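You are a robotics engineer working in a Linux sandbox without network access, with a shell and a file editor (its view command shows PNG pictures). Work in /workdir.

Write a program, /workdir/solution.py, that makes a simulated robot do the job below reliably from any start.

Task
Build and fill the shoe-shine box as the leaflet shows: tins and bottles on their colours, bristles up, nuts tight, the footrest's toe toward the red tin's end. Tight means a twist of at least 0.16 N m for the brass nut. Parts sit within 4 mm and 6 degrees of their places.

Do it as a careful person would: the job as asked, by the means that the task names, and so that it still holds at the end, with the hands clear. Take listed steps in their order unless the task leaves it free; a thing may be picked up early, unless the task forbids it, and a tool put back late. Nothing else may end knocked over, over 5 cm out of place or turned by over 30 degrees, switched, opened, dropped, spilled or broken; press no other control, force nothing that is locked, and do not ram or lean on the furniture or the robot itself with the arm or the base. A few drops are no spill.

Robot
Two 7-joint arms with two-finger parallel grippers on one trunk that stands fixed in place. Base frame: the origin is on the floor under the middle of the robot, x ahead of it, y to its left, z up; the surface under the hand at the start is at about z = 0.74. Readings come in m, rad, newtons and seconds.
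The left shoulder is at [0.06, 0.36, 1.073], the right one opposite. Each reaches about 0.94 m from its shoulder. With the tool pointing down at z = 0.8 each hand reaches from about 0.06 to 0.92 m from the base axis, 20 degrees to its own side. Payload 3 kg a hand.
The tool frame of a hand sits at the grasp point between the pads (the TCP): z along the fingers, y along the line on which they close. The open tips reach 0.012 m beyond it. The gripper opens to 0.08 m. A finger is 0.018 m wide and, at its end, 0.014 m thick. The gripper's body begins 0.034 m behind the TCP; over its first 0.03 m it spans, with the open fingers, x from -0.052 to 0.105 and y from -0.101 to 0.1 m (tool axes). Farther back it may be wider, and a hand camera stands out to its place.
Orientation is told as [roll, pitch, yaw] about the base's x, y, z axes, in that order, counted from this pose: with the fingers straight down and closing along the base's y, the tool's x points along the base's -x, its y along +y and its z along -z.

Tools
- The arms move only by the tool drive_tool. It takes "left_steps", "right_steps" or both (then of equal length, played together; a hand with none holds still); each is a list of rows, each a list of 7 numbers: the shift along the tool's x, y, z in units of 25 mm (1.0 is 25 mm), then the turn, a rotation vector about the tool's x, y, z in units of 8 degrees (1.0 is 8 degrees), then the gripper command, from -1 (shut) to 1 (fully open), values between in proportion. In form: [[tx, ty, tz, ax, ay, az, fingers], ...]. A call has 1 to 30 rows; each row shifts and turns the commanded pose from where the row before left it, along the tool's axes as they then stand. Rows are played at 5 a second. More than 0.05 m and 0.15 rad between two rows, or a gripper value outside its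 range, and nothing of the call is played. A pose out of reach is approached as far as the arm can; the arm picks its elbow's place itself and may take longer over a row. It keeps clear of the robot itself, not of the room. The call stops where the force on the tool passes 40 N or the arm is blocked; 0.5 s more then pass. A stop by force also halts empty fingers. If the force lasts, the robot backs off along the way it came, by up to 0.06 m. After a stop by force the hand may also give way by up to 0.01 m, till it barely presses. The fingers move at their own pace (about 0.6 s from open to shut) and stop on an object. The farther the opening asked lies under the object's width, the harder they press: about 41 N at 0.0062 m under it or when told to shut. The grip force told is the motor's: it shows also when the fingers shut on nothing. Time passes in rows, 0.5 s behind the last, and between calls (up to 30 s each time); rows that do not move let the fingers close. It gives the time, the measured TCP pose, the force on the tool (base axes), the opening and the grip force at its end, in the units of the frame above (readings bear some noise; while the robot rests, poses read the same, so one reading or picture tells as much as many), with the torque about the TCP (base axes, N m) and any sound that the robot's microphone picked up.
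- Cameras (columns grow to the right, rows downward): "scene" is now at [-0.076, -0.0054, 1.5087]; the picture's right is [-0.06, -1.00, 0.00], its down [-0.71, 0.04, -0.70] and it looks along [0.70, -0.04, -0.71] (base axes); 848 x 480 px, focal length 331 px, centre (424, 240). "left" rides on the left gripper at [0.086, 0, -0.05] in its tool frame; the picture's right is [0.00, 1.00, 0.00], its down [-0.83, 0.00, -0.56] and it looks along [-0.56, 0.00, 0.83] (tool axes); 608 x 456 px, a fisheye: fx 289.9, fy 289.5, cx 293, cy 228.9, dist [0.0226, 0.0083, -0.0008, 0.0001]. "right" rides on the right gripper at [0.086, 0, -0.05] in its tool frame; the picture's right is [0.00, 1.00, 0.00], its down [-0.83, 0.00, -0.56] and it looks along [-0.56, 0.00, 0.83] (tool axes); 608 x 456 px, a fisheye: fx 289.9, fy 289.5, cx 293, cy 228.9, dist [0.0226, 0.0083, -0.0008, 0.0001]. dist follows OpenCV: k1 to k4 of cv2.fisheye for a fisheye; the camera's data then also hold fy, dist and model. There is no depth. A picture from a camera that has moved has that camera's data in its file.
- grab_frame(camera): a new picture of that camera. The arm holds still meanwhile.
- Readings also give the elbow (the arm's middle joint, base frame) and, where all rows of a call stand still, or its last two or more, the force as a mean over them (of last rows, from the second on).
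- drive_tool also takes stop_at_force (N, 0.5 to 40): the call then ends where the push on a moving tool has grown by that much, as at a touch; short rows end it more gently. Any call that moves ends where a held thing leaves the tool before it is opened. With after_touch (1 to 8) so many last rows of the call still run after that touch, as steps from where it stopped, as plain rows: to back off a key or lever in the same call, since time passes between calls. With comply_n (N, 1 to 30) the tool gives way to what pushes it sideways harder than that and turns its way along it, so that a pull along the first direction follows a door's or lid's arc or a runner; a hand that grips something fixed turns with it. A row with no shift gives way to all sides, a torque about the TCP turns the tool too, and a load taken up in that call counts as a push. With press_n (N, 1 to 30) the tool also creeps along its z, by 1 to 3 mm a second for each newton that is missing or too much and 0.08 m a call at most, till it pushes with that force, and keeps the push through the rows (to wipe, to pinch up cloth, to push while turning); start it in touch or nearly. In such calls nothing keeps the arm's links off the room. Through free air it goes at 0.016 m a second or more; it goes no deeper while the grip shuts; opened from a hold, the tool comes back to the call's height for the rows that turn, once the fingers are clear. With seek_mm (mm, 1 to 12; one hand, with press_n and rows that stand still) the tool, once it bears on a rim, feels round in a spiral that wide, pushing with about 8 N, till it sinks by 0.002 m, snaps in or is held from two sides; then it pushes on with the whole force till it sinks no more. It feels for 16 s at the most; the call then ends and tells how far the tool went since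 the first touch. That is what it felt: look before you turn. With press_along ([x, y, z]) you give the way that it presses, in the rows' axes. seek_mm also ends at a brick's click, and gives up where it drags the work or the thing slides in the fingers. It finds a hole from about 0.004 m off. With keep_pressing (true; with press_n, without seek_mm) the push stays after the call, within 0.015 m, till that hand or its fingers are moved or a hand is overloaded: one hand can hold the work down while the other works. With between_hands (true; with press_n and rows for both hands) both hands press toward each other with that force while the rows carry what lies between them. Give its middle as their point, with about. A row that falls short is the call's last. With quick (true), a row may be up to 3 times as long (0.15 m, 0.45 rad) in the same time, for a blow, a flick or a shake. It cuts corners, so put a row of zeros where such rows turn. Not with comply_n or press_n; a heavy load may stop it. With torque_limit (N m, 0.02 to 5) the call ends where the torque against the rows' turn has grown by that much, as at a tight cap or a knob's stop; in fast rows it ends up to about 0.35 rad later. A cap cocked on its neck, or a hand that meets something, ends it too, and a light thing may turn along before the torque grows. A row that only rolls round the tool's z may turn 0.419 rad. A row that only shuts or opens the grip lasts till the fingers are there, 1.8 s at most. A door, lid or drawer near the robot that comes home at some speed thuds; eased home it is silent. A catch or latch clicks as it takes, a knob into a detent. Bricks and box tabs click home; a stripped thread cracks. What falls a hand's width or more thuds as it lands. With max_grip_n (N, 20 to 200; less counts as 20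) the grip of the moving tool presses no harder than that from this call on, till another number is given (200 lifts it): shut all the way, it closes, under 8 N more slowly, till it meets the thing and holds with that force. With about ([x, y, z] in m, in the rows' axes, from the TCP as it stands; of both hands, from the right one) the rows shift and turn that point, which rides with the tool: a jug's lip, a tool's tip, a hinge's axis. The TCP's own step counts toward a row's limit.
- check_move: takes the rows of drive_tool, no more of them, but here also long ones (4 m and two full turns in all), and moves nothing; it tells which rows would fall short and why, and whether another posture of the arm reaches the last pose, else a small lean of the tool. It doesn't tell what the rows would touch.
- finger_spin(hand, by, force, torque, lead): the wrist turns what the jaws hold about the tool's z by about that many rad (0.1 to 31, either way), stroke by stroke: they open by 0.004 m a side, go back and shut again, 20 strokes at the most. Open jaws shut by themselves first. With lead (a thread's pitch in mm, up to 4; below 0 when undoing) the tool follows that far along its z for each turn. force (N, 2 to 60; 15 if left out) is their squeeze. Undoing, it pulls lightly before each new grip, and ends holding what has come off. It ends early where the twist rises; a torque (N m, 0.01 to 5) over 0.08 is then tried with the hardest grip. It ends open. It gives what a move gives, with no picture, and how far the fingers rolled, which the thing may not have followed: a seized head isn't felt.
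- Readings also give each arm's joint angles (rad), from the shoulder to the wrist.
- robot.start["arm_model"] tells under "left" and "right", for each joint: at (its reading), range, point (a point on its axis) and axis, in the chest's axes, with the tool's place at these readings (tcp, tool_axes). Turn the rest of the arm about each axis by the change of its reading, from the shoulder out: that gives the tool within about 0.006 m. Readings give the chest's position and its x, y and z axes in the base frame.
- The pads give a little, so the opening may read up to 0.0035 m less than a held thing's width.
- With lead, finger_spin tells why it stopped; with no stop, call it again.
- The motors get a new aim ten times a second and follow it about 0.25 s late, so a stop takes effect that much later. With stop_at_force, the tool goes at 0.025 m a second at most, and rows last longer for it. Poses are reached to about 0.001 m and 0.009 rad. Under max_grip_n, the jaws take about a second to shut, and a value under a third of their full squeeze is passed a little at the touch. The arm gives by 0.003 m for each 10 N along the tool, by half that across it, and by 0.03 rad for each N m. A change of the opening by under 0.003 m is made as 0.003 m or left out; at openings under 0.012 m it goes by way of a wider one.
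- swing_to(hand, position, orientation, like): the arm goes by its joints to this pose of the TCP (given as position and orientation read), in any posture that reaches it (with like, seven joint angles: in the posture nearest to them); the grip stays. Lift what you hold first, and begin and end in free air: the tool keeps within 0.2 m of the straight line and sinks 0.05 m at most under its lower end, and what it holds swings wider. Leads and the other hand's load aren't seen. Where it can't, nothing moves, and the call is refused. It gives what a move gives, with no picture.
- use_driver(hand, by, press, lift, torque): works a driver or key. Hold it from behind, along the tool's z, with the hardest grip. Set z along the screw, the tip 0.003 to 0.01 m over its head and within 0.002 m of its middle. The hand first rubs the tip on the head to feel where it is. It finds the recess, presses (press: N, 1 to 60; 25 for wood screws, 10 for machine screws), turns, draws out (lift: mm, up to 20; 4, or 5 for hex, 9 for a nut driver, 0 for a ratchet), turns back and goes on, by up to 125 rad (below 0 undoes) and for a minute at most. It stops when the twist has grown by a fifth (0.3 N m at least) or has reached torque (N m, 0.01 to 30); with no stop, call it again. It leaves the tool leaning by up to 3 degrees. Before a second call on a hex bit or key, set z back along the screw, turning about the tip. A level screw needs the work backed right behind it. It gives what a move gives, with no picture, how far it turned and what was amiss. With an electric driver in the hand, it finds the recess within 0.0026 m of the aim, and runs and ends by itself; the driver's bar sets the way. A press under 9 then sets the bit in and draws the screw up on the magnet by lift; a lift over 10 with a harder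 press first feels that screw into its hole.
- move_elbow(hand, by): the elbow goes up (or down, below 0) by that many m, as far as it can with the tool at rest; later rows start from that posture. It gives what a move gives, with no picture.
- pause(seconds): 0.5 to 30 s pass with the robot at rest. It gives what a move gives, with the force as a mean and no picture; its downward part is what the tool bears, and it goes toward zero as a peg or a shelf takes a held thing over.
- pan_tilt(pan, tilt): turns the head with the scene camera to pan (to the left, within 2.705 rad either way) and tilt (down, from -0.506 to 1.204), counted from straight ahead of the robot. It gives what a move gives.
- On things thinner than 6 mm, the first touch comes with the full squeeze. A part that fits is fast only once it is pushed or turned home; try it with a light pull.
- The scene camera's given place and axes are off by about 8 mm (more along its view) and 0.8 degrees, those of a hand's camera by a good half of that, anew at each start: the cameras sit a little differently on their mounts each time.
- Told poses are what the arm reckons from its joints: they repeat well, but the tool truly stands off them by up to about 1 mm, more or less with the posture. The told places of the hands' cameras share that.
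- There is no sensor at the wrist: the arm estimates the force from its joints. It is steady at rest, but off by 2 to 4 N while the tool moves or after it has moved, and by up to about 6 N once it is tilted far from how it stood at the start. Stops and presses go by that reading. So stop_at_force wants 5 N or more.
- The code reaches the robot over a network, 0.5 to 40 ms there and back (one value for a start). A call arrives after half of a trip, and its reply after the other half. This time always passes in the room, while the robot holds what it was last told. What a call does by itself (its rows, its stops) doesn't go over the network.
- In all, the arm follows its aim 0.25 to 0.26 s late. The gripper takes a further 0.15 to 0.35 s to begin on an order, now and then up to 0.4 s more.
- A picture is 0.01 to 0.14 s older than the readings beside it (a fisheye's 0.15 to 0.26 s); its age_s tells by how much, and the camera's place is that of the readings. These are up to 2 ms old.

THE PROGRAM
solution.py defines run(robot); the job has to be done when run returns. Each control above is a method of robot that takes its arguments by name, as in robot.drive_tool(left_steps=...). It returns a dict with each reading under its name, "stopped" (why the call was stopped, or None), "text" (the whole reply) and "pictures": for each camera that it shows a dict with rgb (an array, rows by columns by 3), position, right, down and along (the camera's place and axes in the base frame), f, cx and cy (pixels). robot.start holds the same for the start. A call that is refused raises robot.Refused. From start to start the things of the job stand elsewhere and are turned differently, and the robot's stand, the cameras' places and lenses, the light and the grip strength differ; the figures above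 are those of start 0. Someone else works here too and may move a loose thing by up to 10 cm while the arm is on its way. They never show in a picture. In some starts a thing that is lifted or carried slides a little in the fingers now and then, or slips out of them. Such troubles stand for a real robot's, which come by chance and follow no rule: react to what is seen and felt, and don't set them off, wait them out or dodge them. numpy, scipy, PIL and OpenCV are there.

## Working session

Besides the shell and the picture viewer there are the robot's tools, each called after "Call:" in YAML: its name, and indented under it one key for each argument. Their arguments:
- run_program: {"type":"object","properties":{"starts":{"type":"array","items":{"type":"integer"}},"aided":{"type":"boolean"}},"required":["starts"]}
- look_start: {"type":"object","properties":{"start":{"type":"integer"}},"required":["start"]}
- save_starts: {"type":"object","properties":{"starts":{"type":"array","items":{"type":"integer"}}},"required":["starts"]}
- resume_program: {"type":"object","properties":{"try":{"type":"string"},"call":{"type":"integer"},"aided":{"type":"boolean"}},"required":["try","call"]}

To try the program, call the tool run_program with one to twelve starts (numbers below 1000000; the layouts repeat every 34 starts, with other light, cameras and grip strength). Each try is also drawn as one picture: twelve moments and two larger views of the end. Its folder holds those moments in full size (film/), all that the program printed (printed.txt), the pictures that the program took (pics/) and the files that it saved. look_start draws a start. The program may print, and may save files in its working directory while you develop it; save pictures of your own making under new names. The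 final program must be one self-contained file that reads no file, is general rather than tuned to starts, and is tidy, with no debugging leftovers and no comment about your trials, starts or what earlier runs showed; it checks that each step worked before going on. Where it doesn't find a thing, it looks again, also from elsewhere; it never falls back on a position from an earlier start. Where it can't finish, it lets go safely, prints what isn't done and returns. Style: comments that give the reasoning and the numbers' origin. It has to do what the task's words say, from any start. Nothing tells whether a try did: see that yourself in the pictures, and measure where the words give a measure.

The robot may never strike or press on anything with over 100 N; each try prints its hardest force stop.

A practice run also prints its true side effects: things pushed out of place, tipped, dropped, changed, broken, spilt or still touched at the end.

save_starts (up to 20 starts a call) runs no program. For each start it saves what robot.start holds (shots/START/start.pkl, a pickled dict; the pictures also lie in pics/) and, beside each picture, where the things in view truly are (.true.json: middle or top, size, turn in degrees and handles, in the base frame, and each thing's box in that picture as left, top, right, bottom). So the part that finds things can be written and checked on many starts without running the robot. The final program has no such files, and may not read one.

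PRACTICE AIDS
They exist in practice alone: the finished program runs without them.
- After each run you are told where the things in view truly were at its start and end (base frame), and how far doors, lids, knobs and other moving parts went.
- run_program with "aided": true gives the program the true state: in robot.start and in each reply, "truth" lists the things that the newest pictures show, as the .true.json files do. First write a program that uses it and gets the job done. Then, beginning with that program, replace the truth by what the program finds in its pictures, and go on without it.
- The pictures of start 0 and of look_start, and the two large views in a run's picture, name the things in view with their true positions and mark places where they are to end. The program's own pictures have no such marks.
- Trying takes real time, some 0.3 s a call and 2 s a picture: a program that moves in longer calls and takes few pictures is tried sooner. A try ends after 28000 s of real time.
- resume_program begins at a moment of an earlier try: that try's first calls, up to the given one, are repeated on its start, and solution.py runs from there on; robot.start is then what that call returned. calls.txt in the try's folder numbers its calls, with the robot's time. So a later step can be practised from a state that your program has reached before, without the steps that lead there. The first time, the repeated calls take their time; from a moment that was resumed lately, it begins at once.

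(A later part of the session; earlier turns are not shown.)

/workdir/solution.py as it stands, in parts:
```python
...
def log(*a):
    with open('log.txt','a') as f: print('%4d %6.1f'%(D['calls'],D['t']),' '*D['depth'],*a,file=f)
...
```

```bash
cd /workdir/runs; wc -l 013_start*/log.txt; cut -c1-200 013_start1/log.txt | head -150
```

```text
  1566 013_start0/log.txt
   371 013_start1/log.txt
   459 013_start22/log.txt
   694 013_start6/log.txt
  3090 total
   7    9.6  look 1 left gap 79.9 q7 4 miss 0.9 0.2
  10   13.4  look 2 left gap 79.9 q7 68 miss 0.9 0.1
  13   17.2  look 3 left gap 79.9 q7 5 miss 0.5 0.2
  16   21.0  look 4 left gap 79.9 q7 -59 miss 0.5 0.3
  16   21.0  calibrated left [656.3 -39.6 767.2] [ 3.1 -2.6  1.7] [111.7 113.5 118.3]
  20   30.3  look 5 right gap 79.9 q7 2 miss 0.9 0.1
  23   34.1  look 6 right gap 79.9 q7 -62 miss 0.6 0.3
  26   37.9  look 7 right gap 79.9 q7 3 miss 0.4 0.2
  29   41.7  look 8 right gap 79.9 q7 66 miss 0.9 0.1
  29   41.7  calibrated right [655.7 -40.3 767.7] [ 3.3 -1.1 -0.1] [113.4 116.2 114.1]
  32   55.4  look 9 right gap 79.9 q7 6 miss 0.7 0.1
  35   59.5  look 10 right gap 79.9 q7 -9 miss 0.8 0.1
  38   63.3  look 11 right gap 79.9 q7 -11 miss 0.9 0.2
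  41   67.3  look 12 right gap 79.9 q7 6 miss 0.8 0.2
  41   67.3  found black tin [ -20.8 -193.1  -14. ] t0.1 y0.2 0.61 err[ 1.2 -0.1 -0.2] T0 Y93.0
  41   67.3  found brown tin [ -67. -303.  -14.] t0.1 y0.0 0.63 err[ 1.   0.  -0.2] T0 Y-94.0
  41   67.3  found red tin [-100.  -385.1  -14. ] t0.1 y0.0 0.52 err[ 1.  -0.2 -0.2] T0 Y47.0
  41   67.3  found white bottle [-165.6 -184.4  -14. ] t0.0 y0.1 0.58 err[ 0.4 -0.4 -0.6] T0 Y-162.0
  41   67.3  found blue bottle [  85.9 -265.2  -14. ] t0.2 y-0.1 0.64 err[ 0.8 -0.2 -0.6] T0 Y-90.0
  41   67.3  found dauber [ 131.4 -404.5  -14. ] t0.0 y0.2 0.67 err[ 1.4 -0.5 -0.8] T0 Y-113.0
  41   67.3  found brush [  87.2 -375.8  -14. ] t0.1 y90.4 0.51 err[ 2.2 -0.8  0.2] T0 Y-90.0
  41   67.3  found nut [-163.9 -400.6  -13.8] t0.0 y-0.1 0.81 err[ 1.1 -0.6 -2.8] T0 Y-90.0
  41   67.3  found nut [-163.9 -400.6  -13.8] t0.0 y-0.1 0.81 err[ 1.1 -0.6 -2.8] T0 Y-90.0
  41   67.3  found footrest [   0.9 -340.    -0.5] t0.2 y-89.8 0.79 err[ 0.9 -0.7 -1.8] T0 Y-90.0
  41   67.3  search took 73 leaflet [187.2  72.4 -20.7] t0.2 y-1.2
  41   67.3  carry red tin right c0.7 g[ 0.  0. 21.] l-0 place
  41   67.3   approach red tin right c0.7 g[ 0.  0. 21.] l-0 place
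  44  101.9    look 13 right gap 61.9 q7 -39 miss 1.0 0.2
  44  101.9    refit brown tin  0.53 d[-1.3 -1.2 -0. ] a0.0 err[-0.2 -1.2 -0.2] T0 Y-94.0
  44  101.9    refit red tin  0.45 d[-0.7 -0.6  0. ] a0.1 err[ 0.2 -0.8 -0.2] T0 Y47.0
  44  101.9    refit nut  0.52 d[-0.3  0.3  0.3] a0.0 err[ 0.7 -0.3 -2.5] T0 Y-90.0
  44  101.9    refit nut  0.48 d[-0.2  0.3  0.2] a0.0 err[ 0.9 -0.4 -2.6] T0 Y-90.0
  44  101.9    refit footrest  0.56 d[-0.  -0.3  0.5] a0.6 err[ 0.8 -1.  -1.3] T0 Y-90.0
  44  101.9    -> [-100.7 -385.8    7.1] t179.9 y-149.7
  44  101.9   take red tin right c0.7 g[ 0.  0. 21.] l-0 place [-100.7 -385.8    7.1] t179.9 y-149.7
  51  115.2   look 14 right gap 50.4 q7 -46 miss 1.1 0.3
  51  115.2   base 0.36 [0.4 0.5 0.1] [ 0.2 -0.1 -0.1]
  51  115.2   hold 0.37 [-2.1  0.3  1.9] [ 0.1 -1.6 -0. ] err[ 0.6  0.6 -2.3] T1 Y91.0
  51  115.2   lower right [-36.7 -72.5  -0.2] t0.2 y74.9 0.0070
  59  127.0    -> -0.0005
  59  127.0   let_go right 0.0515
  62  130.7   confirm right red tin
  64  131.7    look 15 right gap 57.6 q7 -46 miss 0.2 0.1
  64  131.7    base 0.41 [ 0.1  0.2 -0.1] [ 0.1 -0.  -0. ]
  64  131.7    refit red tin P 0.39 d[-0.6 -0.9 -0. ] a0.2 err[-0.1 -0.4 -1. ] T0 Y91.0
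  64  131.7  carry brown tin right c0.7 g[ 0.  0. 21.] l-0 place
  64  131.7   approach brown tin right c0.7 g[ 0.  0. 21.] l-0 place
  67  137.6    look 16 right gap 61.6 q7 -17 miss 0.5 0.3
  67  137.6    refit black tin  None 
  67  137.6    refit brown tin  0.61 d[1.1 0.9 0.1] a0.2 err[ 0.8 -0.3 -0.2] T0 Y-94.0
  67  137.6    refit footrest  0.56 d[-0.2 -0.2  0.5] a0.4 err[ 0.6 -1.1 -0.8] T0 Y-90.0
  67  137.6    -> [ -67.2 -303.2    7.1] t179.8 y-163.3
  67  137.6   take brown tin right c0.7 g[ 0.  0. 21.] l-0 place [ -67.2 -303.2    7.1] t179.8 y-163.3
  75  151.9   look 17 right gap 50.8 q7 -44 miss 1.9 0.2
  75  151.9   base 0.44 [ 0.2  0.4 -0.7] [ 0.  -0.1  0.1]
  75  151.9   hold 0.36 [-1.5  0.2  2.6] [-0. -2. -0.] err[-0.1  0.9 -2.8] T0 Y-30.0
  75  151.9   lower right [-36.8   0.3  -0.7] t0.1 y80.5 0.0070
  83  163.9      * drive_tool {'stop_at_force': 7} {'stopped': "stopped in row 8 (right hand): the force on the tool changed by as much as was asked; the commanded pose now lies on the row's line, as 
  83  163.9    -> -0.0005
  83  163.9   let_go right 0.0515
  86  167.1   confirm right brown tin
  88  168.1    look 18 right gap 57.6 q7 -43 miss 1.7 0.0
  88  168.1    base 0.49 [ 0.   0.3 -0.5] [0. 0. 0.]
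  88  168.1    refit brown tin P 0.31 d[-1.6 -1.2 -0.1] a0.3 err[-0.5 -0.6 -1. ] T0 Y-30.0
  88  168.1    review [-37.5  -0.6  11. ] 0.1000 0.2100
  91  171.8     look 19 right gap 79.6 q7 -44 miss 1.0 0.5
  94  177.6     look 20 right gap 79.6 q7 61 miss 1.1 0.4
  98  186.2     look 21 right gap 79.6 q7 -117 miss 1.0 0.4
  98  186.2     base 0.47 [-0.1  0.4 -0.4] [ 0.  -0.2  0. ]
  98  186.2     refit brown tin P 0.37 d[ 0.4 -0.5 -0.1] a0.3 err[-0.3 -1.  -1.1] T0 Y-30.0
  98  186.2     refit red tin P 0.47 d[ 0.4 -0.1  0.4] a0.4 err[ 0.1 -0.3 -0.8] T0 Y91.0
  98  186.2  carry black tin right c0.7 g[ 0.  0. 21.] l-0 place
  98  186.2   approach black tin right c0.7 g[ 0.  0. 21.] l-0 place
 101  193.8    look 22 right gap 61.6 q7 -59 miss 1.9 0.5
 101  193.8    refit black tin  0.66 d[-0.8 -0.3  0. ] a0.1 err[ 0.4 -0.4 -0.2] T0 Y93.0
 101  193.8    refit blue bottle  0.43 d[-0.8 -0.1  0. ] a0.1 err[-0.  -0.3 -0.6] T0 Y-90.0
 101  193.8    -> [ -21.6 -193.4    7.1] t179.8 y-104.1
 101  193.8   take black tin right c0.7 g[ 0.  0. 21.] l-0 place [ -21.6 -193.4    7.1] t179.8 y-104.1
 108  206.6   look 23 right gap 50.8 q7 -44 miss 1.7 0.5
 108  206.6   base 0.47 [ 0.   0.4 -0.5] [ 0.1 -0.1  0.1]
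 108  206.6   hold 0.53 [-1.4  0.5  2.3] [ 0.2 -1.6 -0. ] err[-0.3  0.8 -1.8] T1 Y102.0
 108  206.6   lower right [-37.1  73.3  -0.4] t0.1 y85.2 0.0070
 114  216.2      * drive_tool {'stop_at_force': 7} {'stopped': "stopped in row 8 (right hand): the force on the tool changed by as much as was asked; the commanded pose now lies on the row's line, as 
 114  216.2    -> -0.0006
 114  216.2   let_go right 0.0515
 117  219.6   confirm right black tin
 119  220.6    look 24 right gap 57.6 q7 -44 miss 1.1 0.0
 119  220.6    base 0.51 [-0.2  0.3 -0.4] [ 0.  -0.1  0.1]
 119  220.6    refit black tin P 0.50 d[-0.1 -1.3  0.1] a0.4 err[-0.5  0.2 -1.1] T0 Y102.0
 119  220.6  carry brush right c1.4 g[ 0.  0. 17.] l10 place
 119  220.6   approach brush right c1.4 g[ 0.  0. 17.] l10 place
 122  228.4    look 25 right gap 37.4 q7 -81 miss 2.3 0.2
 122  228.4    refit blue bottle  0.76 d[0.5 0.9 0. ] a0.0 err[ 0.5  0.6 -0.6] T0 Y-90.0
 122  228.4    refit dauber  0.66 d[-0.8  0.6  0. ] a0.1 err[ 0.6  0.1 -0.8] T0 Y-113.0
 122  228.4    refit brush  0.42 d[-1.5  1.3  0.1] a0.7 err[0.7 0.5 0.3] T0 Y-90.0
 122  228.4    refit footrest  0.69 d[ 0.9 -0.1  0.4] a0.3 err[ 1.4 -1.2 -0.5] T0 Y-90.0
 122  228.4    -> [  85.7 -374.5    3.1] t169.9 y-90.3
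 122  228.4   take brush right c1.4 g[ 0.  0. 17.] l10 place [  85.7 -374.5    3.1] t169.9 y-90.3
 129  241.3   look 26 right gap 27.4 q7 -55 miss 1.5 0.3
 129  241.3   base 0.37 [-0.2  0.3 -0.6] [-0.1 -0.1  0. ]
 129  241.3   hold 0.35 [ 0.   0.7 -0.1] [0.3 0.4 0.2] err[-0.3  0.2 -0.9] T0 Y-90.0
 129  241.3   lower right [ 36.8 -66.2  -0.4] t0.2 y90.0 0.0070
 133  248.0      * drive_tool {'stop_at_force': 7} {'stopped': "stopped in row 8 (right hand): the force on the tool changed by as much as was asked; the commanded pose now lies on the row's line, as 
 133  248.0    -> 0.0014
 133  248.0   let_go right 0.0275
 136  251.4   confirm right brush
 138  252.4    look 27 right gap 33.1 q7 -56 miss 0.5 0.0
 138  252.4    base 0.44 [-0.1  0.3 -0.4] [ 0.  -0.2  0. ]
 138  252.4    refit brush P 0.47 d[ 0.6 -1.  -0.4] a0.9 err[ 0.4  0.6 -0.1] T0 Y-90.0
 138  252.4  carry dauber right c0.0 g[ 0.  0. 42.] l-0 place
 138  252.4   approach dauber right c0.0 g[ 0.  0. 42.] l-0 place
 141  259.2    look 28 right gap 25.2 q7 -39 miss 1.1 0.4
 141  259.2    refit dauber  0.71 d[-0.  0.  0.] a0.1 err[ 0.5  0.1 -0.8] T0 Y-113.0
 141  259.2    -> [ 130.5 -403.9   28. ] t179.8 y-148.3
 141  259.2   take dauber right c0.0 g[ 0.  0. 42.] l-0 place [ 130.5 -403.9   28. ] t179.8 y-148.3
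 148  273.2   look 29 right gap 15.1 q7 -34 miss 1.4 0.1
 148  273.2   base 0.43 [-0.3  0.8 -0.9] [ 0.1 -0.2  0. ]
 148  273.2   hold 0.24 [0.1 0.3 0. ] [-0.1 -0.1  0. ] err[-0.7 -0.9 -1.2] T1 Y-80.0
 148  273.2   lower right [40.7 -0.2 -0.8] t0.2 y64.4 0.0070
 156  285.1      * drive_tool {'stop_at_force': 7} {'stopped': "stopped in row 8 (right hand): the force on the tool changed by as much as was asked; the commanded pose now lies on the row's line, as 
 156  285.1    -> 0.0017
 156  285.1   let_go right 0.0153
 159  288.5   confirm right dauber
 161  289.5    look 30 right gap 21.2 q7 -34 miss 0.6 0.0
 161  289.5    base 0.48 [-0.2  0.4 -0.5] [ 0.  -0.2  0. ]
 161  289.5    refit dauber P 0.51 d[ 0.1 -0.2  0.1] a0.1 err[-1.3 -0.4 -0.4] T0 Y-80.0
 161  289.5  carry blue bottle right c0.0 g[ 0.  0. 47.] l-0 place
 161  289.5   approach blue bottle right c0.0 g[ 0.  0. 47.] l-0 place
 164  295.7    look 31 right gap 37.4 q7 -41 miss 0.6 0.3
 164  295.7    refit blue bottle  0.66 d[-0.3 -0.7 -0. ] a0.1 err[ 0.2 -0.1 -0.6] T0 Y-90.0
 164  295.7    refit footrest  None 
 164  295.7    -> [  85.2 -265.1   33.1] t179.7 y-133.2
 164  295.7   take blue bottle right c0.0 g[ 0.  0. 47.] l-0 place [  85.2 -265.1   33.1] t179.7 y-133.2
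 171  308.8   look 32 right gap 27.0 q7 -46 miss 0.4 0.4
 171  308.8   base 0.47 [-0.5  0.9 -1. ] [ 0.1 -0.2  0. ]
 171  308.8   hold 0.42 [-1.7  0.8  1.4] [-0.5 -0.7  0. ] err[-1.   1.6 -2.1] T0 Y-55.0
 171  308.8   lower right [40.5 42.9 -0.8] t0.2 y81.7 0.0070
 175  315.7      * drive_tool {'stop_at_force': 7} {'stopped': "stopped in row 8 (right hand): the force on the tool changed by as much as was asked; the commanded pose now lies on the row's line, as 
 175  315.7    -> 0.0004
 175  315.7   let_go right 0.0276
 178  319.1   confirm right blue bottle
 180  320.1    look 33 right gap 33.8 q7 -46 miss 0.8 0.0
 180  320.1    base 0.49 [-0.2  0.6 -0.9] [-0.  -0.2  0. ]
 180  320.1    refit blue bottle P 0.54 d[ 0.1 -0.9  0.1] a0.7 err[-0.9  0.8 -1.4] T0 Y-55.0
 180  320.1  carry white bottle left c0.0 g[ 0.  0. 47.] l-0 place
 180  320.1   approach white bottle left c0.0 g[ 0.  0. 47.] l-0 place
 185  337.1    look 34 left gap 37.8 q7 -33 miss 2.6 0.4
 185  337.1    refit white bottle  0.62 d[-1.1  2.2  0. ] a0.2 err[-0.7  1.9 -0.6] T0 Y-162.0
 185  337.1    -> [-166.7 -182.1   33. ] t179.8 y81.2
 185  337.1   take white bottle left c0.0 g[ 0.  0. 47.] l-0 place [-166.7 -182.1   33. ] t179.8 y81.2
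```

View /workdir/runs/013_start0/film.png

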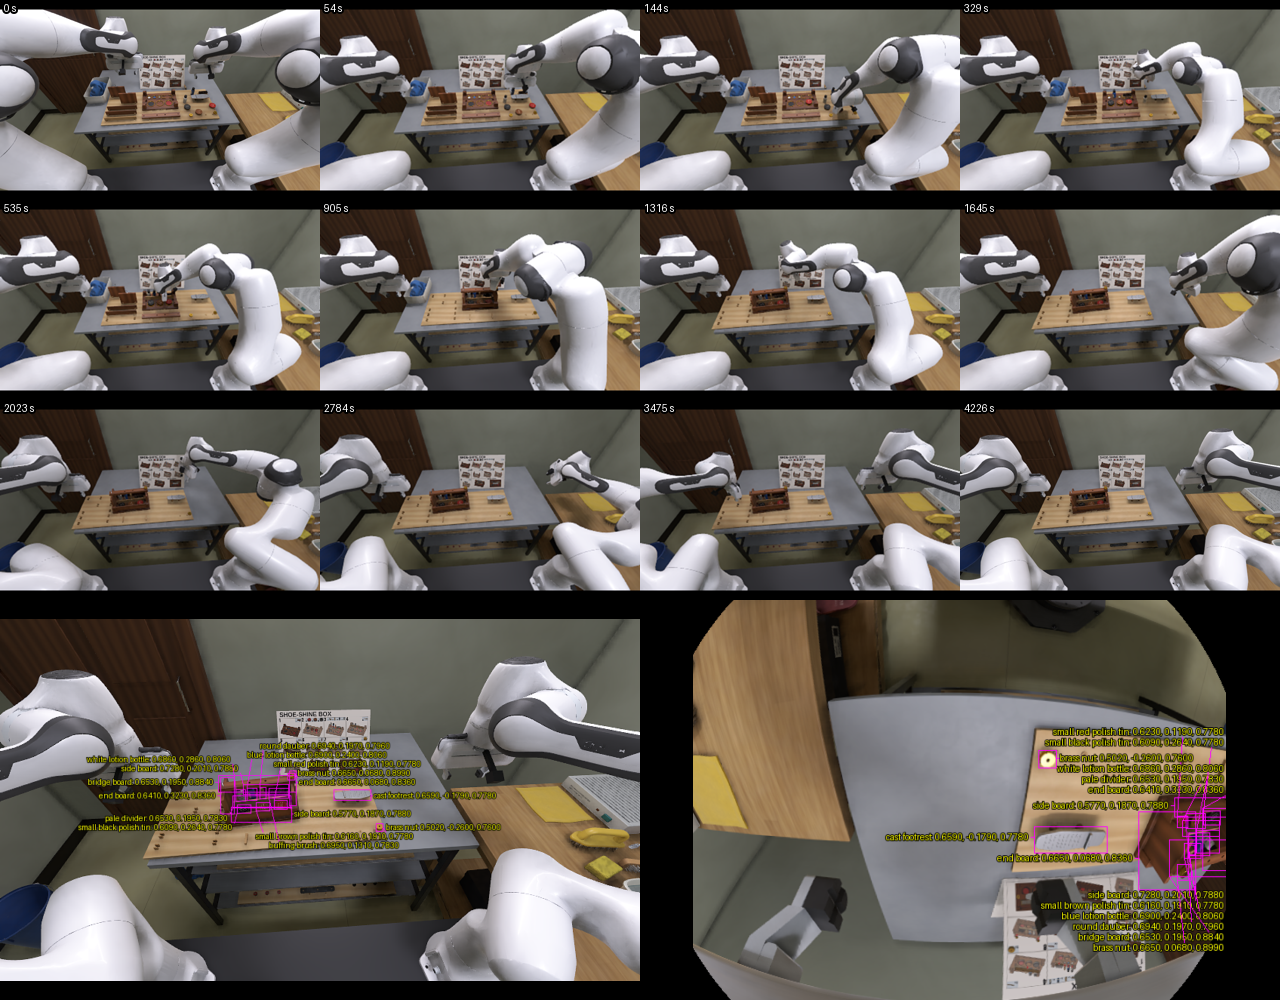

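```bash
cd /workdir/runs; awk '$2>880 && $2<1330' 013_start0/log.txt | cut -c1-230 | head -120
```

```text
 409  905.5      * finger_spin {'hand': 'right', 'by': 31, 'lead': 1, 'torque': 0.25, 'force': 20} {'stopped': None, 'fingers rolled': 15.708, 'strokes': 6} [1.1, 0.5, 0.0] 0.0393
 412  942.3      * finger_spin {'hand': 'right', 'by': 31, 'lead': 1, 'torque': 0.25, 'force': 20} {'stopped': 'the twist at the wrist rose to the torque asked for', 'fingers rolled': 3.211, 'strokes': 4} [-1.8, 0.7, -2.5] 0.0403
 417  960.2      * finger_spin {'hand': 'right', 'by': 31, 'lead': 1, 'torque': 0.25, 'force': 20} {'stopped': 'the twist at the wrist rose to the torque asked for', 'fingers rolled': 0.017, 'strokes': 2} [-0.9, 0.9, -1.1] 0.0396
 419  962.2   confirm right nut
 421  963.2    look 67 right gap 39.6 q7 -35 miss 0.2 0.0
 421  963.2    base 0.39 [ 0.1  0.2 -0.1] [-0.  -0.   0.1]
 421  963.2    refit nut P 0.66 d[-0.7 -0.1  0.3] a0.1 err[-1.  -0.3 -0.8] T0 Y-14.0
 421  963.2  carry nut right c0.8 g[ 0.  0. 17.] l-0 place
 421  963.2   approach nut right c0.8 g[ 0.  0. 17.] l-0 place
 424  968.4    look 68 right gap 35.4 q7 -60 miss 0.6 0.1
 424  968.4    refit nut  -0.37 d[0. 0. 0.] a0.0 err[-11.  191.6   0.1] T0 Y-51.0
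 424  968.4    review [-170.  -226.4   -5.9] 0.1250 0.2100
 427  972.2     look 69 right gap 79.8 q7 -22 miss 0.4 0.1
 430  978.0     look 70 right gap 79.8 q7 -140 miss 0.5 0.3
 433  985.6     look 71 right gap 79.8 q7 62 miss 0.5 0.3
 433  985.6     base 0.44 [-0.1  0.3  0.2] [ 0.  -0.1  0. ]
 433  985.6     refit nut  -0.40 d[0. 0. 0.] a0.0 err[-11.  191.6   0.1] T0 Y-51.0
 433  985.6     found nut [   0.5 -127.7  124.1] t0.0 y-0.2 0.75 err[-0.5  0.3 -0.9] T0 Y-14.0
 433  985.6     search took 1 leaflet [181.1 -37.6 -21.2] t0.2 y-2.0
 433  985.6    -> None
 433  985.6  carry nut right c0.9 g[ 0.  0. 17.] l-0 place
 433  985.6   approach nut right c0.9 g[ 0.  0. 17.] l-0 place
 436  993.2    look 72 right gap 35.9 q7 -61 miss 0.5 0.2
 436  993.2    refit nut  0.65 d[-0.6 -0.4  0.3] a0.0 err[-1.1 -0.1 -0.6] T0 Y-14.0
 436  993.2    -> [  -0.1 -128.1  141.4] t180.0 y-97.0
 436  993.2   take nut right c0.9 g[ 0.  0. 17.] l-0 place [  -0.1 -128.1  141.4] t180.0 y-97.0
 441 1003.6     * drive_tool {} {'stopped': None, "right joints allow a turn about the tool's z of": [3.142, -2.967], 'heard': 'thud'} [-0.4, -7.3, 0.4] 0.0258
 443 1004.6   look 73 right gap 25.8 q7 -47 miss 4.1 0.5
 443 1004.6   base 0.12 [-0.1  0.3  0.2] [ 0.  -0.1  0. ]
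 443 1004.6   refit end board P None 
 443 1004.6   refit end board P 0.34 d[ 2.7 -2.3  0.2] a0.9 err[  1.    4.9 -26.2] T2 Y3.0
 443 1004.6   refit bridge P 0.11 d[0. 0. 0.] a0.0 err[   5.5 -250.8  -20.7] T2 Y-87.0
 443 1004.6   hold 0.49 [ 1.6 -0.2 -0.7] [-0.   2.4  0. ] err[ 0.1 -0.2  0.5] T2 Y-11.0
 443 1004.6   lower right [  2.1 126.5 124.3] t0.0 y90.0 0.0140
 451 1017.1      * drive_tool {'stop_at_force': 7} {'stopped': "stopped in row 11 (right hand): the force on the tool changed by as much as was asked; the commanded pose now lies on the row's line, as far along as the tool got", "
 451 1017.1    -> 0.0012
 451 1017.1   spin right nut 
 452 1041.4      * finger_spin {'hand': 'right', 'by': 31, 'lead': 1, 'torque': 0.25, 'force': 20} {'stopped': 'the grip shut on nothing', 'fingers rolled': 0.716, 'strokes': 1} [-0.4, 1.9, -0.4] 0.0
 454 1043.4   confirm right nut
 456 1044.4    look 74 right gap 0.0 q7 -47 miss 0.7 0.0
 456 1044.4    base 0.05 [-0.1  0.3  0.2] [ 0.  -0.1  0. ]
 456 1044.4    refit nut P -0.05 d[0. 0. 0.] a0.0 err[-7.7 16.1  0.4] T0 Y-13.0
 456 1044.4    review [  2.3 124.1 133.4] 0.1000 0.2100
 459 1049.6     look 75 right gap 79.8 q7 -81 miss 1.0 0.3
 462 1056.2     look 76 right gap 79.8 q7 45 miss 0.7 0.6
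 465 1063.0     look 77 right gap 79.8 q7 -102 miss 0.7 0.3
 465 1063.0     base 0.04 [-0.1  0.3  0.2] [ 0.  -0.1  0. ]
 465 1063.0     refit black tin P -0.30 d[0. 0. 0.] a0.0 err[   8.9 -231.2   -0.9] T0 Y-62.0
 465 1063.0     refit white bottle P -0.10 d[0. 0. 0.] a0.0 err[  10.2 -238.6   -0.3] T0 Y-59.0
 465 1063.0     refit blue bottle P -0.12 d[0. 0. 0.] a0.0 err[   6.2 -238.    -0.8] T0 Y162.0
 465 1063.0     refit nut P -0.14 d[0. 0. 0.] a0.0 err[-7.7 16.1  0.4] T0 Y-13.0
 465 1063.0     refit end board P 0.06 d[0. 0. 0.] a0.0 err[-8.  17.9 -0.2] T0 Y5.0
 465 1063.0     found black tin -  
 465 1063.0     found white bottle -  
 465 1063.0     found blue bottle -  
 465 1063.0     found nut [  9.6 107.5 124.6] t0.0 y-0.0 0.68 err[-0.4 -0.5 -0.4] T0 Y-13.0
 465 1063.0     found end board [ 13.3 194.3  13.4] t0.5 y95.7 0.44 err[ 3.9 86.3 12.4] T0 Y5.0
 465 1063.0     search took 15 leaflet [181.1 -37.6 -21.2] t0.2 y-2.0
 465 1063.0  hunt black tin
 465 1063.0   review [-37.1  72.8   0. ] 0.1450 0.2700
 468 1083.6    look 78 right gap 79.8 q7 -41 miss 1.4 0.2
 471 1089.4    look 79 right gap 79.8 q7 67 miss 1.2 0.2
 474 1097.0    look 80 right gap 79.8 q7 -105 miss 1.3 0.3
 474 1097.0    base 0.04 [-0.1  0.3  0.2] [ 0.  -0.1  0. ]
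 474 1097.0    refit brown tin P -0.17 d[0. 0. 0.] a0.0 err[   1.7 -231.6   -0.8] T0 Y-162.0
 474 1097.0    refit dauber P 0.23 d[-0.3 -0.  -0.2] a0.0 err[   1.9 -237.2   -0.5] T0 Y-94.0
 474 1097.0    refit brush P -0.14 d[0. 0. 0.] a0.0 err[  -3.4 -237.6    0.9] T0 Y-85.0
 474 1097.0    refit nut  0.68 d[ 0.   0.2 -0.1] a0.0 err[-0.4 -0.3 -0.5] T0 Y-13.0
 474 1097.0    refit divider P 0.15 d[0. 0. 0.] a0.0 err[   2.3 -234.7    0.6] T0 Y-85.0
 474 1097.0    refit side board P -0.15 d[0. 0. 0.] a0.0 err[   2.4 -240.9    1.1] T0 Y-85.0
 474 1097.0    refit side board P -0.16 d[0. 0. 0.] a0.0 err[   2.1 -226.9    0.5] T0 Y-85.0
 474 1097.0    refit end board  0.39 d[12.1  0.8  1. ] a0.9 err[16.  87.2 13.4] T0 Y5.0
 474 1097.0    refit bridge P -0.04 d[0. 0. 0.] a0.0 err[   1.5 -234.8    0.3] T0 Y-84.0
 474 1097.0    found black tin -  
 474 1097.0    found brown tin -  
 474 1097.0    found white bottle -  
 474 1097.0    found blue bottle -  
 474 1097.0    found brush -  
 474 1097.0    found divider [  0.1 211.8   1.1] t0.2 y95.0 0.68 err[  2.1 -23.2  -0.4] T0 Y-85.0
 474 1097.0    found side board [-74.5 198.6  -0.1] t0.4 y-84.8 0.73 err[  3.4 -28.4  -1.1] T0 Y-85.0
 474 1097.0    found side board [-74.5 198.6  -0.1] t0.4 y-84.8 0.73 err[  3.4 -28.4  -1.1] T0 Y-85.0
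 474 1097.0    found end board [ 10.2 107.8   0.2] t0.2 y5.3 0.58 err[-0.  -0.2 -0.8] T0 Y5.0
 474 1097.0    found bridge -  
 474 1097.0    search took 61 leaflet [181.1 -37.6 -21.2] t0.2 y-2.0
 474 1097.0   review [-130.    0.  -14.] 0.1450 0.2700
 477 1131.5    look 81 right gap 79.8 q7 -38 miss 1.3 0.2
 480 1136.9    look 82 right gap 79.8 q7 -118 miss 1.1 0.2
 484 1146.0    look 83 right gap 79.8 q7 56 miss 1.6 0.2
 484 1146.0    base 0.04 [-0.1  0.3  0.2] [ 0.  -0.1  0. ]
 484 1146.0    refit red tin P -0.23 d[0. 0. 0.] a0.0 err[  -4.5 -231.6   -1.2] T0 Y-180.0
 484 1146.0    refit nut P -0.12 d[0. 0. 0.] a0.0 err[152.7  91.8 138.4] T0 Y-50.0
 484 1146.0    refit nut  None 
 484 1146.0    refit end board P -0.26 d[0. 0. 0.] a0.0 err[  -9.7 -235.9   -0.5] T0 Y5.0
 484 1146.0    refit end board  0.61 d[-0.5  0.1  0.2] a0.2 err[-0.5 -0.1 -0.7] T0 Y5.0
 484 1146.0    found black tin -  
 484 1146.0    found brown tin -  
 484 1146.0    found red tin -  
 484 1146.0    found white bottle [  -6.5 -105.1   29. ] t87.2 y-1.6 0.46 err[ -38.6 -469.4   -9.1] T0 Y-59.0
 484 1146.0    found blue bottle -  
 484 1146.0    found brush -  
 484 1146.0    found nut -  
 484 1146.0    found end board [  9.6 107.9   0.2] t0.2 y5.3 0.60 err[-0.6 -0.2 -0.8] T0 Y5.0
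 484 1146.0    found bridge -  
 484 1146.0    search took 40 leaflet [181.1 -37.6 -21.2] t0.2 y-2.0
 484 1146.0   review [130.   0. -14.] 0.1450 0.2700
 487 1181.8    look 84 right gap 79.8 q7 -63 miss 0.7 0.2
 490 1187.7    look 85 right gap 79.8 q7 52 miss 0.8 0.4
 493 1195.3    look 86 right gap 79.8 q7 -109 miss 1.2 0.4
 493 1195.3    base 0.02 [-0.1  0.3  0.2] [ 0.  -0.1  0. ]
 493 1195.3    refit white bottle  0.30 d[ 1.9 -5.7 -2.7] a6.1 err[ -36.7 -475.   -11.8] T0 Y-59.0
 493 1195.3    refit dauber P 0.24 d[ 1.   0.1 -0.2] a0.1 err[   2.9 -237.2   -0.8] T0 Y-94.0
 493 1195.3    refit nut  0.63 d[-0.3 -0.5  0.4] a0.0 err[-0.7 -0.8 -0.1] T0 Y-13.0
 493 1195.3    refit end board  0.66 d[ 0.5 -0.4  0.2] a0.2 err[-0.1 -0.6 -0.6] T0 Y5.0
 493 1195.3    refit end board  0.66 d[ 0.4 -0.4  0.1] a0.1 err[-0.1 -0.6 -0.5] T0 Y5.0
 493 1195.3    found black tin -  
 493 1195.3    found brown tin -  
 493 1195.3    found red tin -  
 493 1195.3    found white bottle -  
 493 1195.3    found blue bottle -  
 493 1195.3    found brush -  
```

```bash
cd /workdir/runs; cat > /workdir/dev/lg.sh <<'EOF'
#!/bin/bash
# lg.sh run from to
awk -v a=${2:-0} -v b=${3:-99999} '$2>=a && $2<=b' /workdir/runs/$1/log.txt | sed -e "s/(right hand): the force on the tool changed.*got\"//; s/(left hand): the force on the tool changed.*got\"//; s/, \"\(left\|right\) joints allow[^]]*\]//; s/{'stop_at_force': \([0-9]*\)} {'stopped': \"stopped in/F\1/" | grep -v " approach \| take \| let_go \| confirm " | cut -c1-${W:-170}
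EOF
chmod +x /workdir/dev/lg.sh; /workdir/dev/lg.sh 013_start6 400 660 | head -90; ls -la --time-style=full-iso 013_start*/v_001.pkl 013_start*/log.txt 013_start*/solution.py
```

```text
 224  403.6      * drive_tool F7 row 12 } [0.7, -1.9, 2.5] 0.0052
 224  403.6    -> 0.0030
 229  408.1    look 39 right gap 12.2 q7 -57 miss 0.6 0.0
 229  408.1    base 0.54 [-0.2  0.4 -0.1] [-0.1 -0.  -0. ]
 229  408.1    refit divider P 1.01 d[ 0.3  0.7 -0.8] a0.4 err[-0.1  0.7  0.6] T0 Y-90.0
 229  408.1  carry side board right c0.3 g[-30.   0.  38.] l-0 place
 232  414.8    look 40 right gap 15.2 q7 -39 miss 2.7 0.3
 232  414.8    refit side board  0.83 d[ 0.3 -0.3  0. ] a0.2 err[-0.9 -0.3  0.1] T0 Y-90.0
 232  414.8    refit side board  0.79 d[ 0.5 -0.1  0.1] a0.1 err[-1.1 -0.2  0.3] T0 Y-90.0
 232  414.8    refit end board  0.47 d[-1.3 -0.2  0.1] a0.5 err[-1.3 -0.2  0.1] T0 Y-90.0
 232  414.8    -> [-115.9  269.7   24.2] t179.9 y-90.0
 239  429.2   look 41 right gap 5.6 q7 -69 miss 0.9 0.2
 239  429.2   base 0.50 [-0.2  0.5  0.5] [-0.  -0.2 -0.1]
 239  429.2   hold 0.55 [ 3.4 -0.7  2.5] [ 0.6 -0.9 -0.1] err[ 0.5 -3.  -1.2] T0 Y-90.0
 239  429.2   lower right [75.8  0.4  0.7] t0.2 y89.9 0.0420
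 247  441.8      * drive_tool F7 row 10 } [1.0, -1.3, 0.0] 0.0056
 248  445.2      * drive_tool F15 row 15 } [1.0, -1.1, 0.9] 0.0056
 248  445.2    -> 0.0139
 251  448.4   look 42 right gap 5.6 q7 -68 miss 0.9 0.6
 251  448.4   base 0.48 [-0.2  0.7  0.3] [-0.  -0.2 -0.1]
 251  448.4   hold 0.43 [0.2 0.1 0.5] [ 0.  -0.5  0.1] err[ 0.2 -5.2 -8.1] T11 Y-91.0
 251  448.4   lower right [75.8  0.6  0.5] t0.2 y89.9 0.0420
 256  459.0      * drive_tool F7 row 20 } [-0.9, -1.1, 1.6] 0.0056
 257  460.9      * drive_tool F15 row 7 } [-0.7, -1.2, 0.3] 0.0056
 257  460.9    -> 0.0132
 260  463.9   look 43 right gap 5.6 q7 -68 miss 0.8 0.2
 260  463.9   base 0.51 [-0.1  0.4  0.3] [-0.  -0.2 -0. ]
 260  463.9   hold 0.48 [-0.1 -0.2 -0.6] [-0.2  0.5  0.1] err[ 0.1 -5.7 -8. ] T11 Y-90.0
 260  463.9   lower right [75.9  0.4  0.6] t0.2 y90.0 0.0420
 264  473.0      * drive_tool F7 row 20 } [1.7, -0.5, 1.7] 0.0056
 265  474.8      * drive_tool F15 row 6 } [1.8, 0.5, 1.8] 0.0056
 265  474.8    -> 0.0136
 268  477.8   look 44 right gap 5.6 q7 -68 miss 0.7 0.0
 268  477.8   base 0.49 [-0.4  0.7  0.2] [-0.  -0.2 -0. ]
 268  477.8   hold 0.50 [-0.2  0.6 -0.5] [0.5 0.6 0.1] err[-0.4 -5.7 -7.9] T11 Y-90.0
 268  477.8   lower right [75.6  0.7  0.5] t0.2 y90.0 0.0420
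 271  485.6      * drive_tool F7 row 20 } [0.3, -0.9, 1.0] 0.0056
 272  487.4      * drive_tool F15 row 6 } [1.3, -1.1, 1.0] 0.0056
 272  487.4    -> 0.0143
 274  489.9   set_down right [-115.9  299.6  -13.9] t0.1 y90.0
 278  498.3    look 45 right gap 5.6 q7 -39 miss 1.2 0.2
 278  498.3    base 0.00 [-0.4  0.7  0.2] [-0.  -0.2 -0. ]
 278  498.3    hold 0.67 [ 2.5 -0.4 -1.3] [-0.2 -5.8  0.4] err[-0.2 -6.3 -3.6] T11 Y-90.0
 278  498.3    lower right [-115.9  299.6  -13.9] t0.1 y90.0 0.0160
 282  505.7       * drive_tool F7 row 12 } [0.4, -0.8, 0.4] 0.0056
 282  505.7     -> 0.0031
 285  509.0   TROUBLE carry the side board does not go into its place
 285  509.0  recover
 289  513.8  carry side board right c0.3 g[-30.   0.  38.] l-0 place
 292  517.0    look 46 right gap 15.5 q7 -38 miss 0.6 0.3
 292  517.0    refit side board  0.84 d[-0.7 -1.  -0.1] a0.3 err[-0.6 -7.6  3. ] T0 Y-90.0
 292  517.0    refit side board  0.79 d[-0.2 -0.1  0. ] a0.0 err[-1.3 -0.3  0.4] T0 Y-90.0
 292  517.0    refit end board  0.53 d[0.2 0.  0.1] a0.3 err[-1.1 -0.2  0.2] T0 Y-90.0
 292  517.0    -> [-116.8  268.6   27.3] t179.4 y-90.1
 300  532.5   look 47 right gap 5.2 q7 -69 miss 2.0 0.2
 300  532.5   base 0.50 [-0.2  0.8  0.4] [-0.  -0.2 -0. ]
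 300  532.5   hold 0.54 [ 0.3 -0.1  1.4] [ 1.  -1.1  0. ] err[-0.8 -6.4  2.9] T1 Y-90.0
 300  532.5   lower right [75.8  0.7  0.7] t0.2 y90.0 0.0420
 306  544.0      * drive_tool F7 row 17 } [-1.3, -0.9, 3.3] 0.0052
 307  545.9      * drive_tool F15 row 7 } [-1.0, -1.4, 1.2] 0.0056
 307  545.9    -> 0.0171
 310  548.7   look 48 right gap 5.6 q7 -69 miss 1.2 0.8
 310  548.7   base 0.52 [-0.3  0.6  0.3] [-0.  -0.2 -0. ]
 310  548.7   hold 0.51 [ 0.2 -0.4 -3.7] [ 0.4 -0.1  0.2] err[ 0.1 -8.5 -0.3] T10 Y-90.0
 310  548.7   lower right [75.7  0.5  0.6] t0.2 y90.0 0.0420
 314  557.0      * drive_tool F7 row 16 } [0.0, -1.4, 3.2] 0.0056
 315  558.8      * drive_tool F15 row 7 } [0.5, -1.2, 3.2] 0.0056
 315  558.8    -> 0.0207
 318  561.6   look 49 right gap 5.6 q7 -69 miss 0.6 0.3
 318  561.6   base 0.50 [0.  0.5 0.4] [-0.  -0.2 -0. ]
 318  561.6   hold 0.48 [-0.   0.1 -0.1] [ 0.   0.1 -0.1] err[-0.2 -8.9 -1.1] T11 Y-90.0
 318  561.6   lower right [76.   0.5  0.6] t0.2 y90.0 0.0420
 326  575.4      * drive_tool F7 row 16 } [-1.5, -0.6, 2.5] 0.0056
 327  577.2      * drive_tool F15 row 7 } [-0.8, -0.9, 2.2] 0.0056
 327  577.2    -> 0.0205
 330  580.0   look 50 right gap 5.6 q7 -69 miss 1.1 0.2
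 330  580.0   base 0.52 [0.1 0.7 0.2] [-0.  -0.2  0. ]
 330  580.0   hold 0.49 [ 0.  -0.3 -0.1] [ 0.  -0.1 -0.1] err[ 0.2 -8.6 -1.1] T11 Y-90.0
 330  580.0   lower right [76.1  0.7  0.5] t0.2 y90.0 0.0420
 338  593.8      * drive_tool F7 row 16 } [-0.1, -0.6, 1.7] 0.0056
 339  595.7      * drive_tool F15 row 7 } [-0.4, -1.2, 1.8] 0.0056
 339  595.7    -> 0.0208
 341  598.2   set_down right [-116.5  298.2  -11. ] t0.6 y89.9
 344  605.9    look 51 right gap 5.6 q7 -38 miss 2.2 0.3
 344  605.9    base 0.00 [0.1 0.7 0.2] [-0.  -0.2  0. ]
 344  605.9    hold 0.61 [1.3 0.3 4.8] [ 0.1 -7.1  0.1] err[-0.6 -8.4 -2.1] T9 Y-90.0
 344  605.9    lower right [-116.5  298.2  -11. ] t0.6 y89.9 0.0160
 352  618.6     -> -0.0018
 355  621.9   TROUBLE carry the side board does not go into its place
 355  621.9  recover
-rw-r--r-- 1 agent agent 104437 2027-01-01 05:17:47.276574966 +0000 013_start0/log.txt
-rw-r--r-- 1 agent agent 100372 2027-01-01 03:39:12.829270936 +0000 013_start0/solution.py
-rw-r--r-- 1 agent agent 371129 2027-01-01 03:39:25.016326656 +0000 013_start0/v_001.pkl
-rw-r--r-- 1 agent agent  32170 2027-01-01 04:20:20.948303324 +0000 013_start1/log.txt
-rw-r--r-- 1 agent agent 100372 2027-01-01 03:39:12.272316006 +0000 013_start1/solution.py
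-rw-r--r-- 1 agent agent 382749 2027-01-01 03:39:25.292679428 +0000 013_start1/v_001.pkl
-rw-r--r-- 1 agent agent  37835 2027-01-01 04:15:23.924636305 +0000 013_start22/log.txt
-rw-r--r-- 1 agent agent 100372 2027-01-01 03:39:12.390512092 +0000 013_start22/solution.py
-rw-r--r-- 1 agent agent 426279 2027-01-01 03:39:25.656887200 +0000 013_start22/v_001.pkl
-rw-r--r-- 1 agent agent  85580 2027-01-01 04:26:16.211912477 +0000 013_start6/log.txt
-rw-r--r-- 1 agent agent 100372 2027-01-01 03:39:12.272316006 +0000 013_start6/solution.py
-rw-r--r-- 1 agent agent 395807 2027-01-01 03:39:25.512556715 +0000 013_start6/v_001.pkl
```

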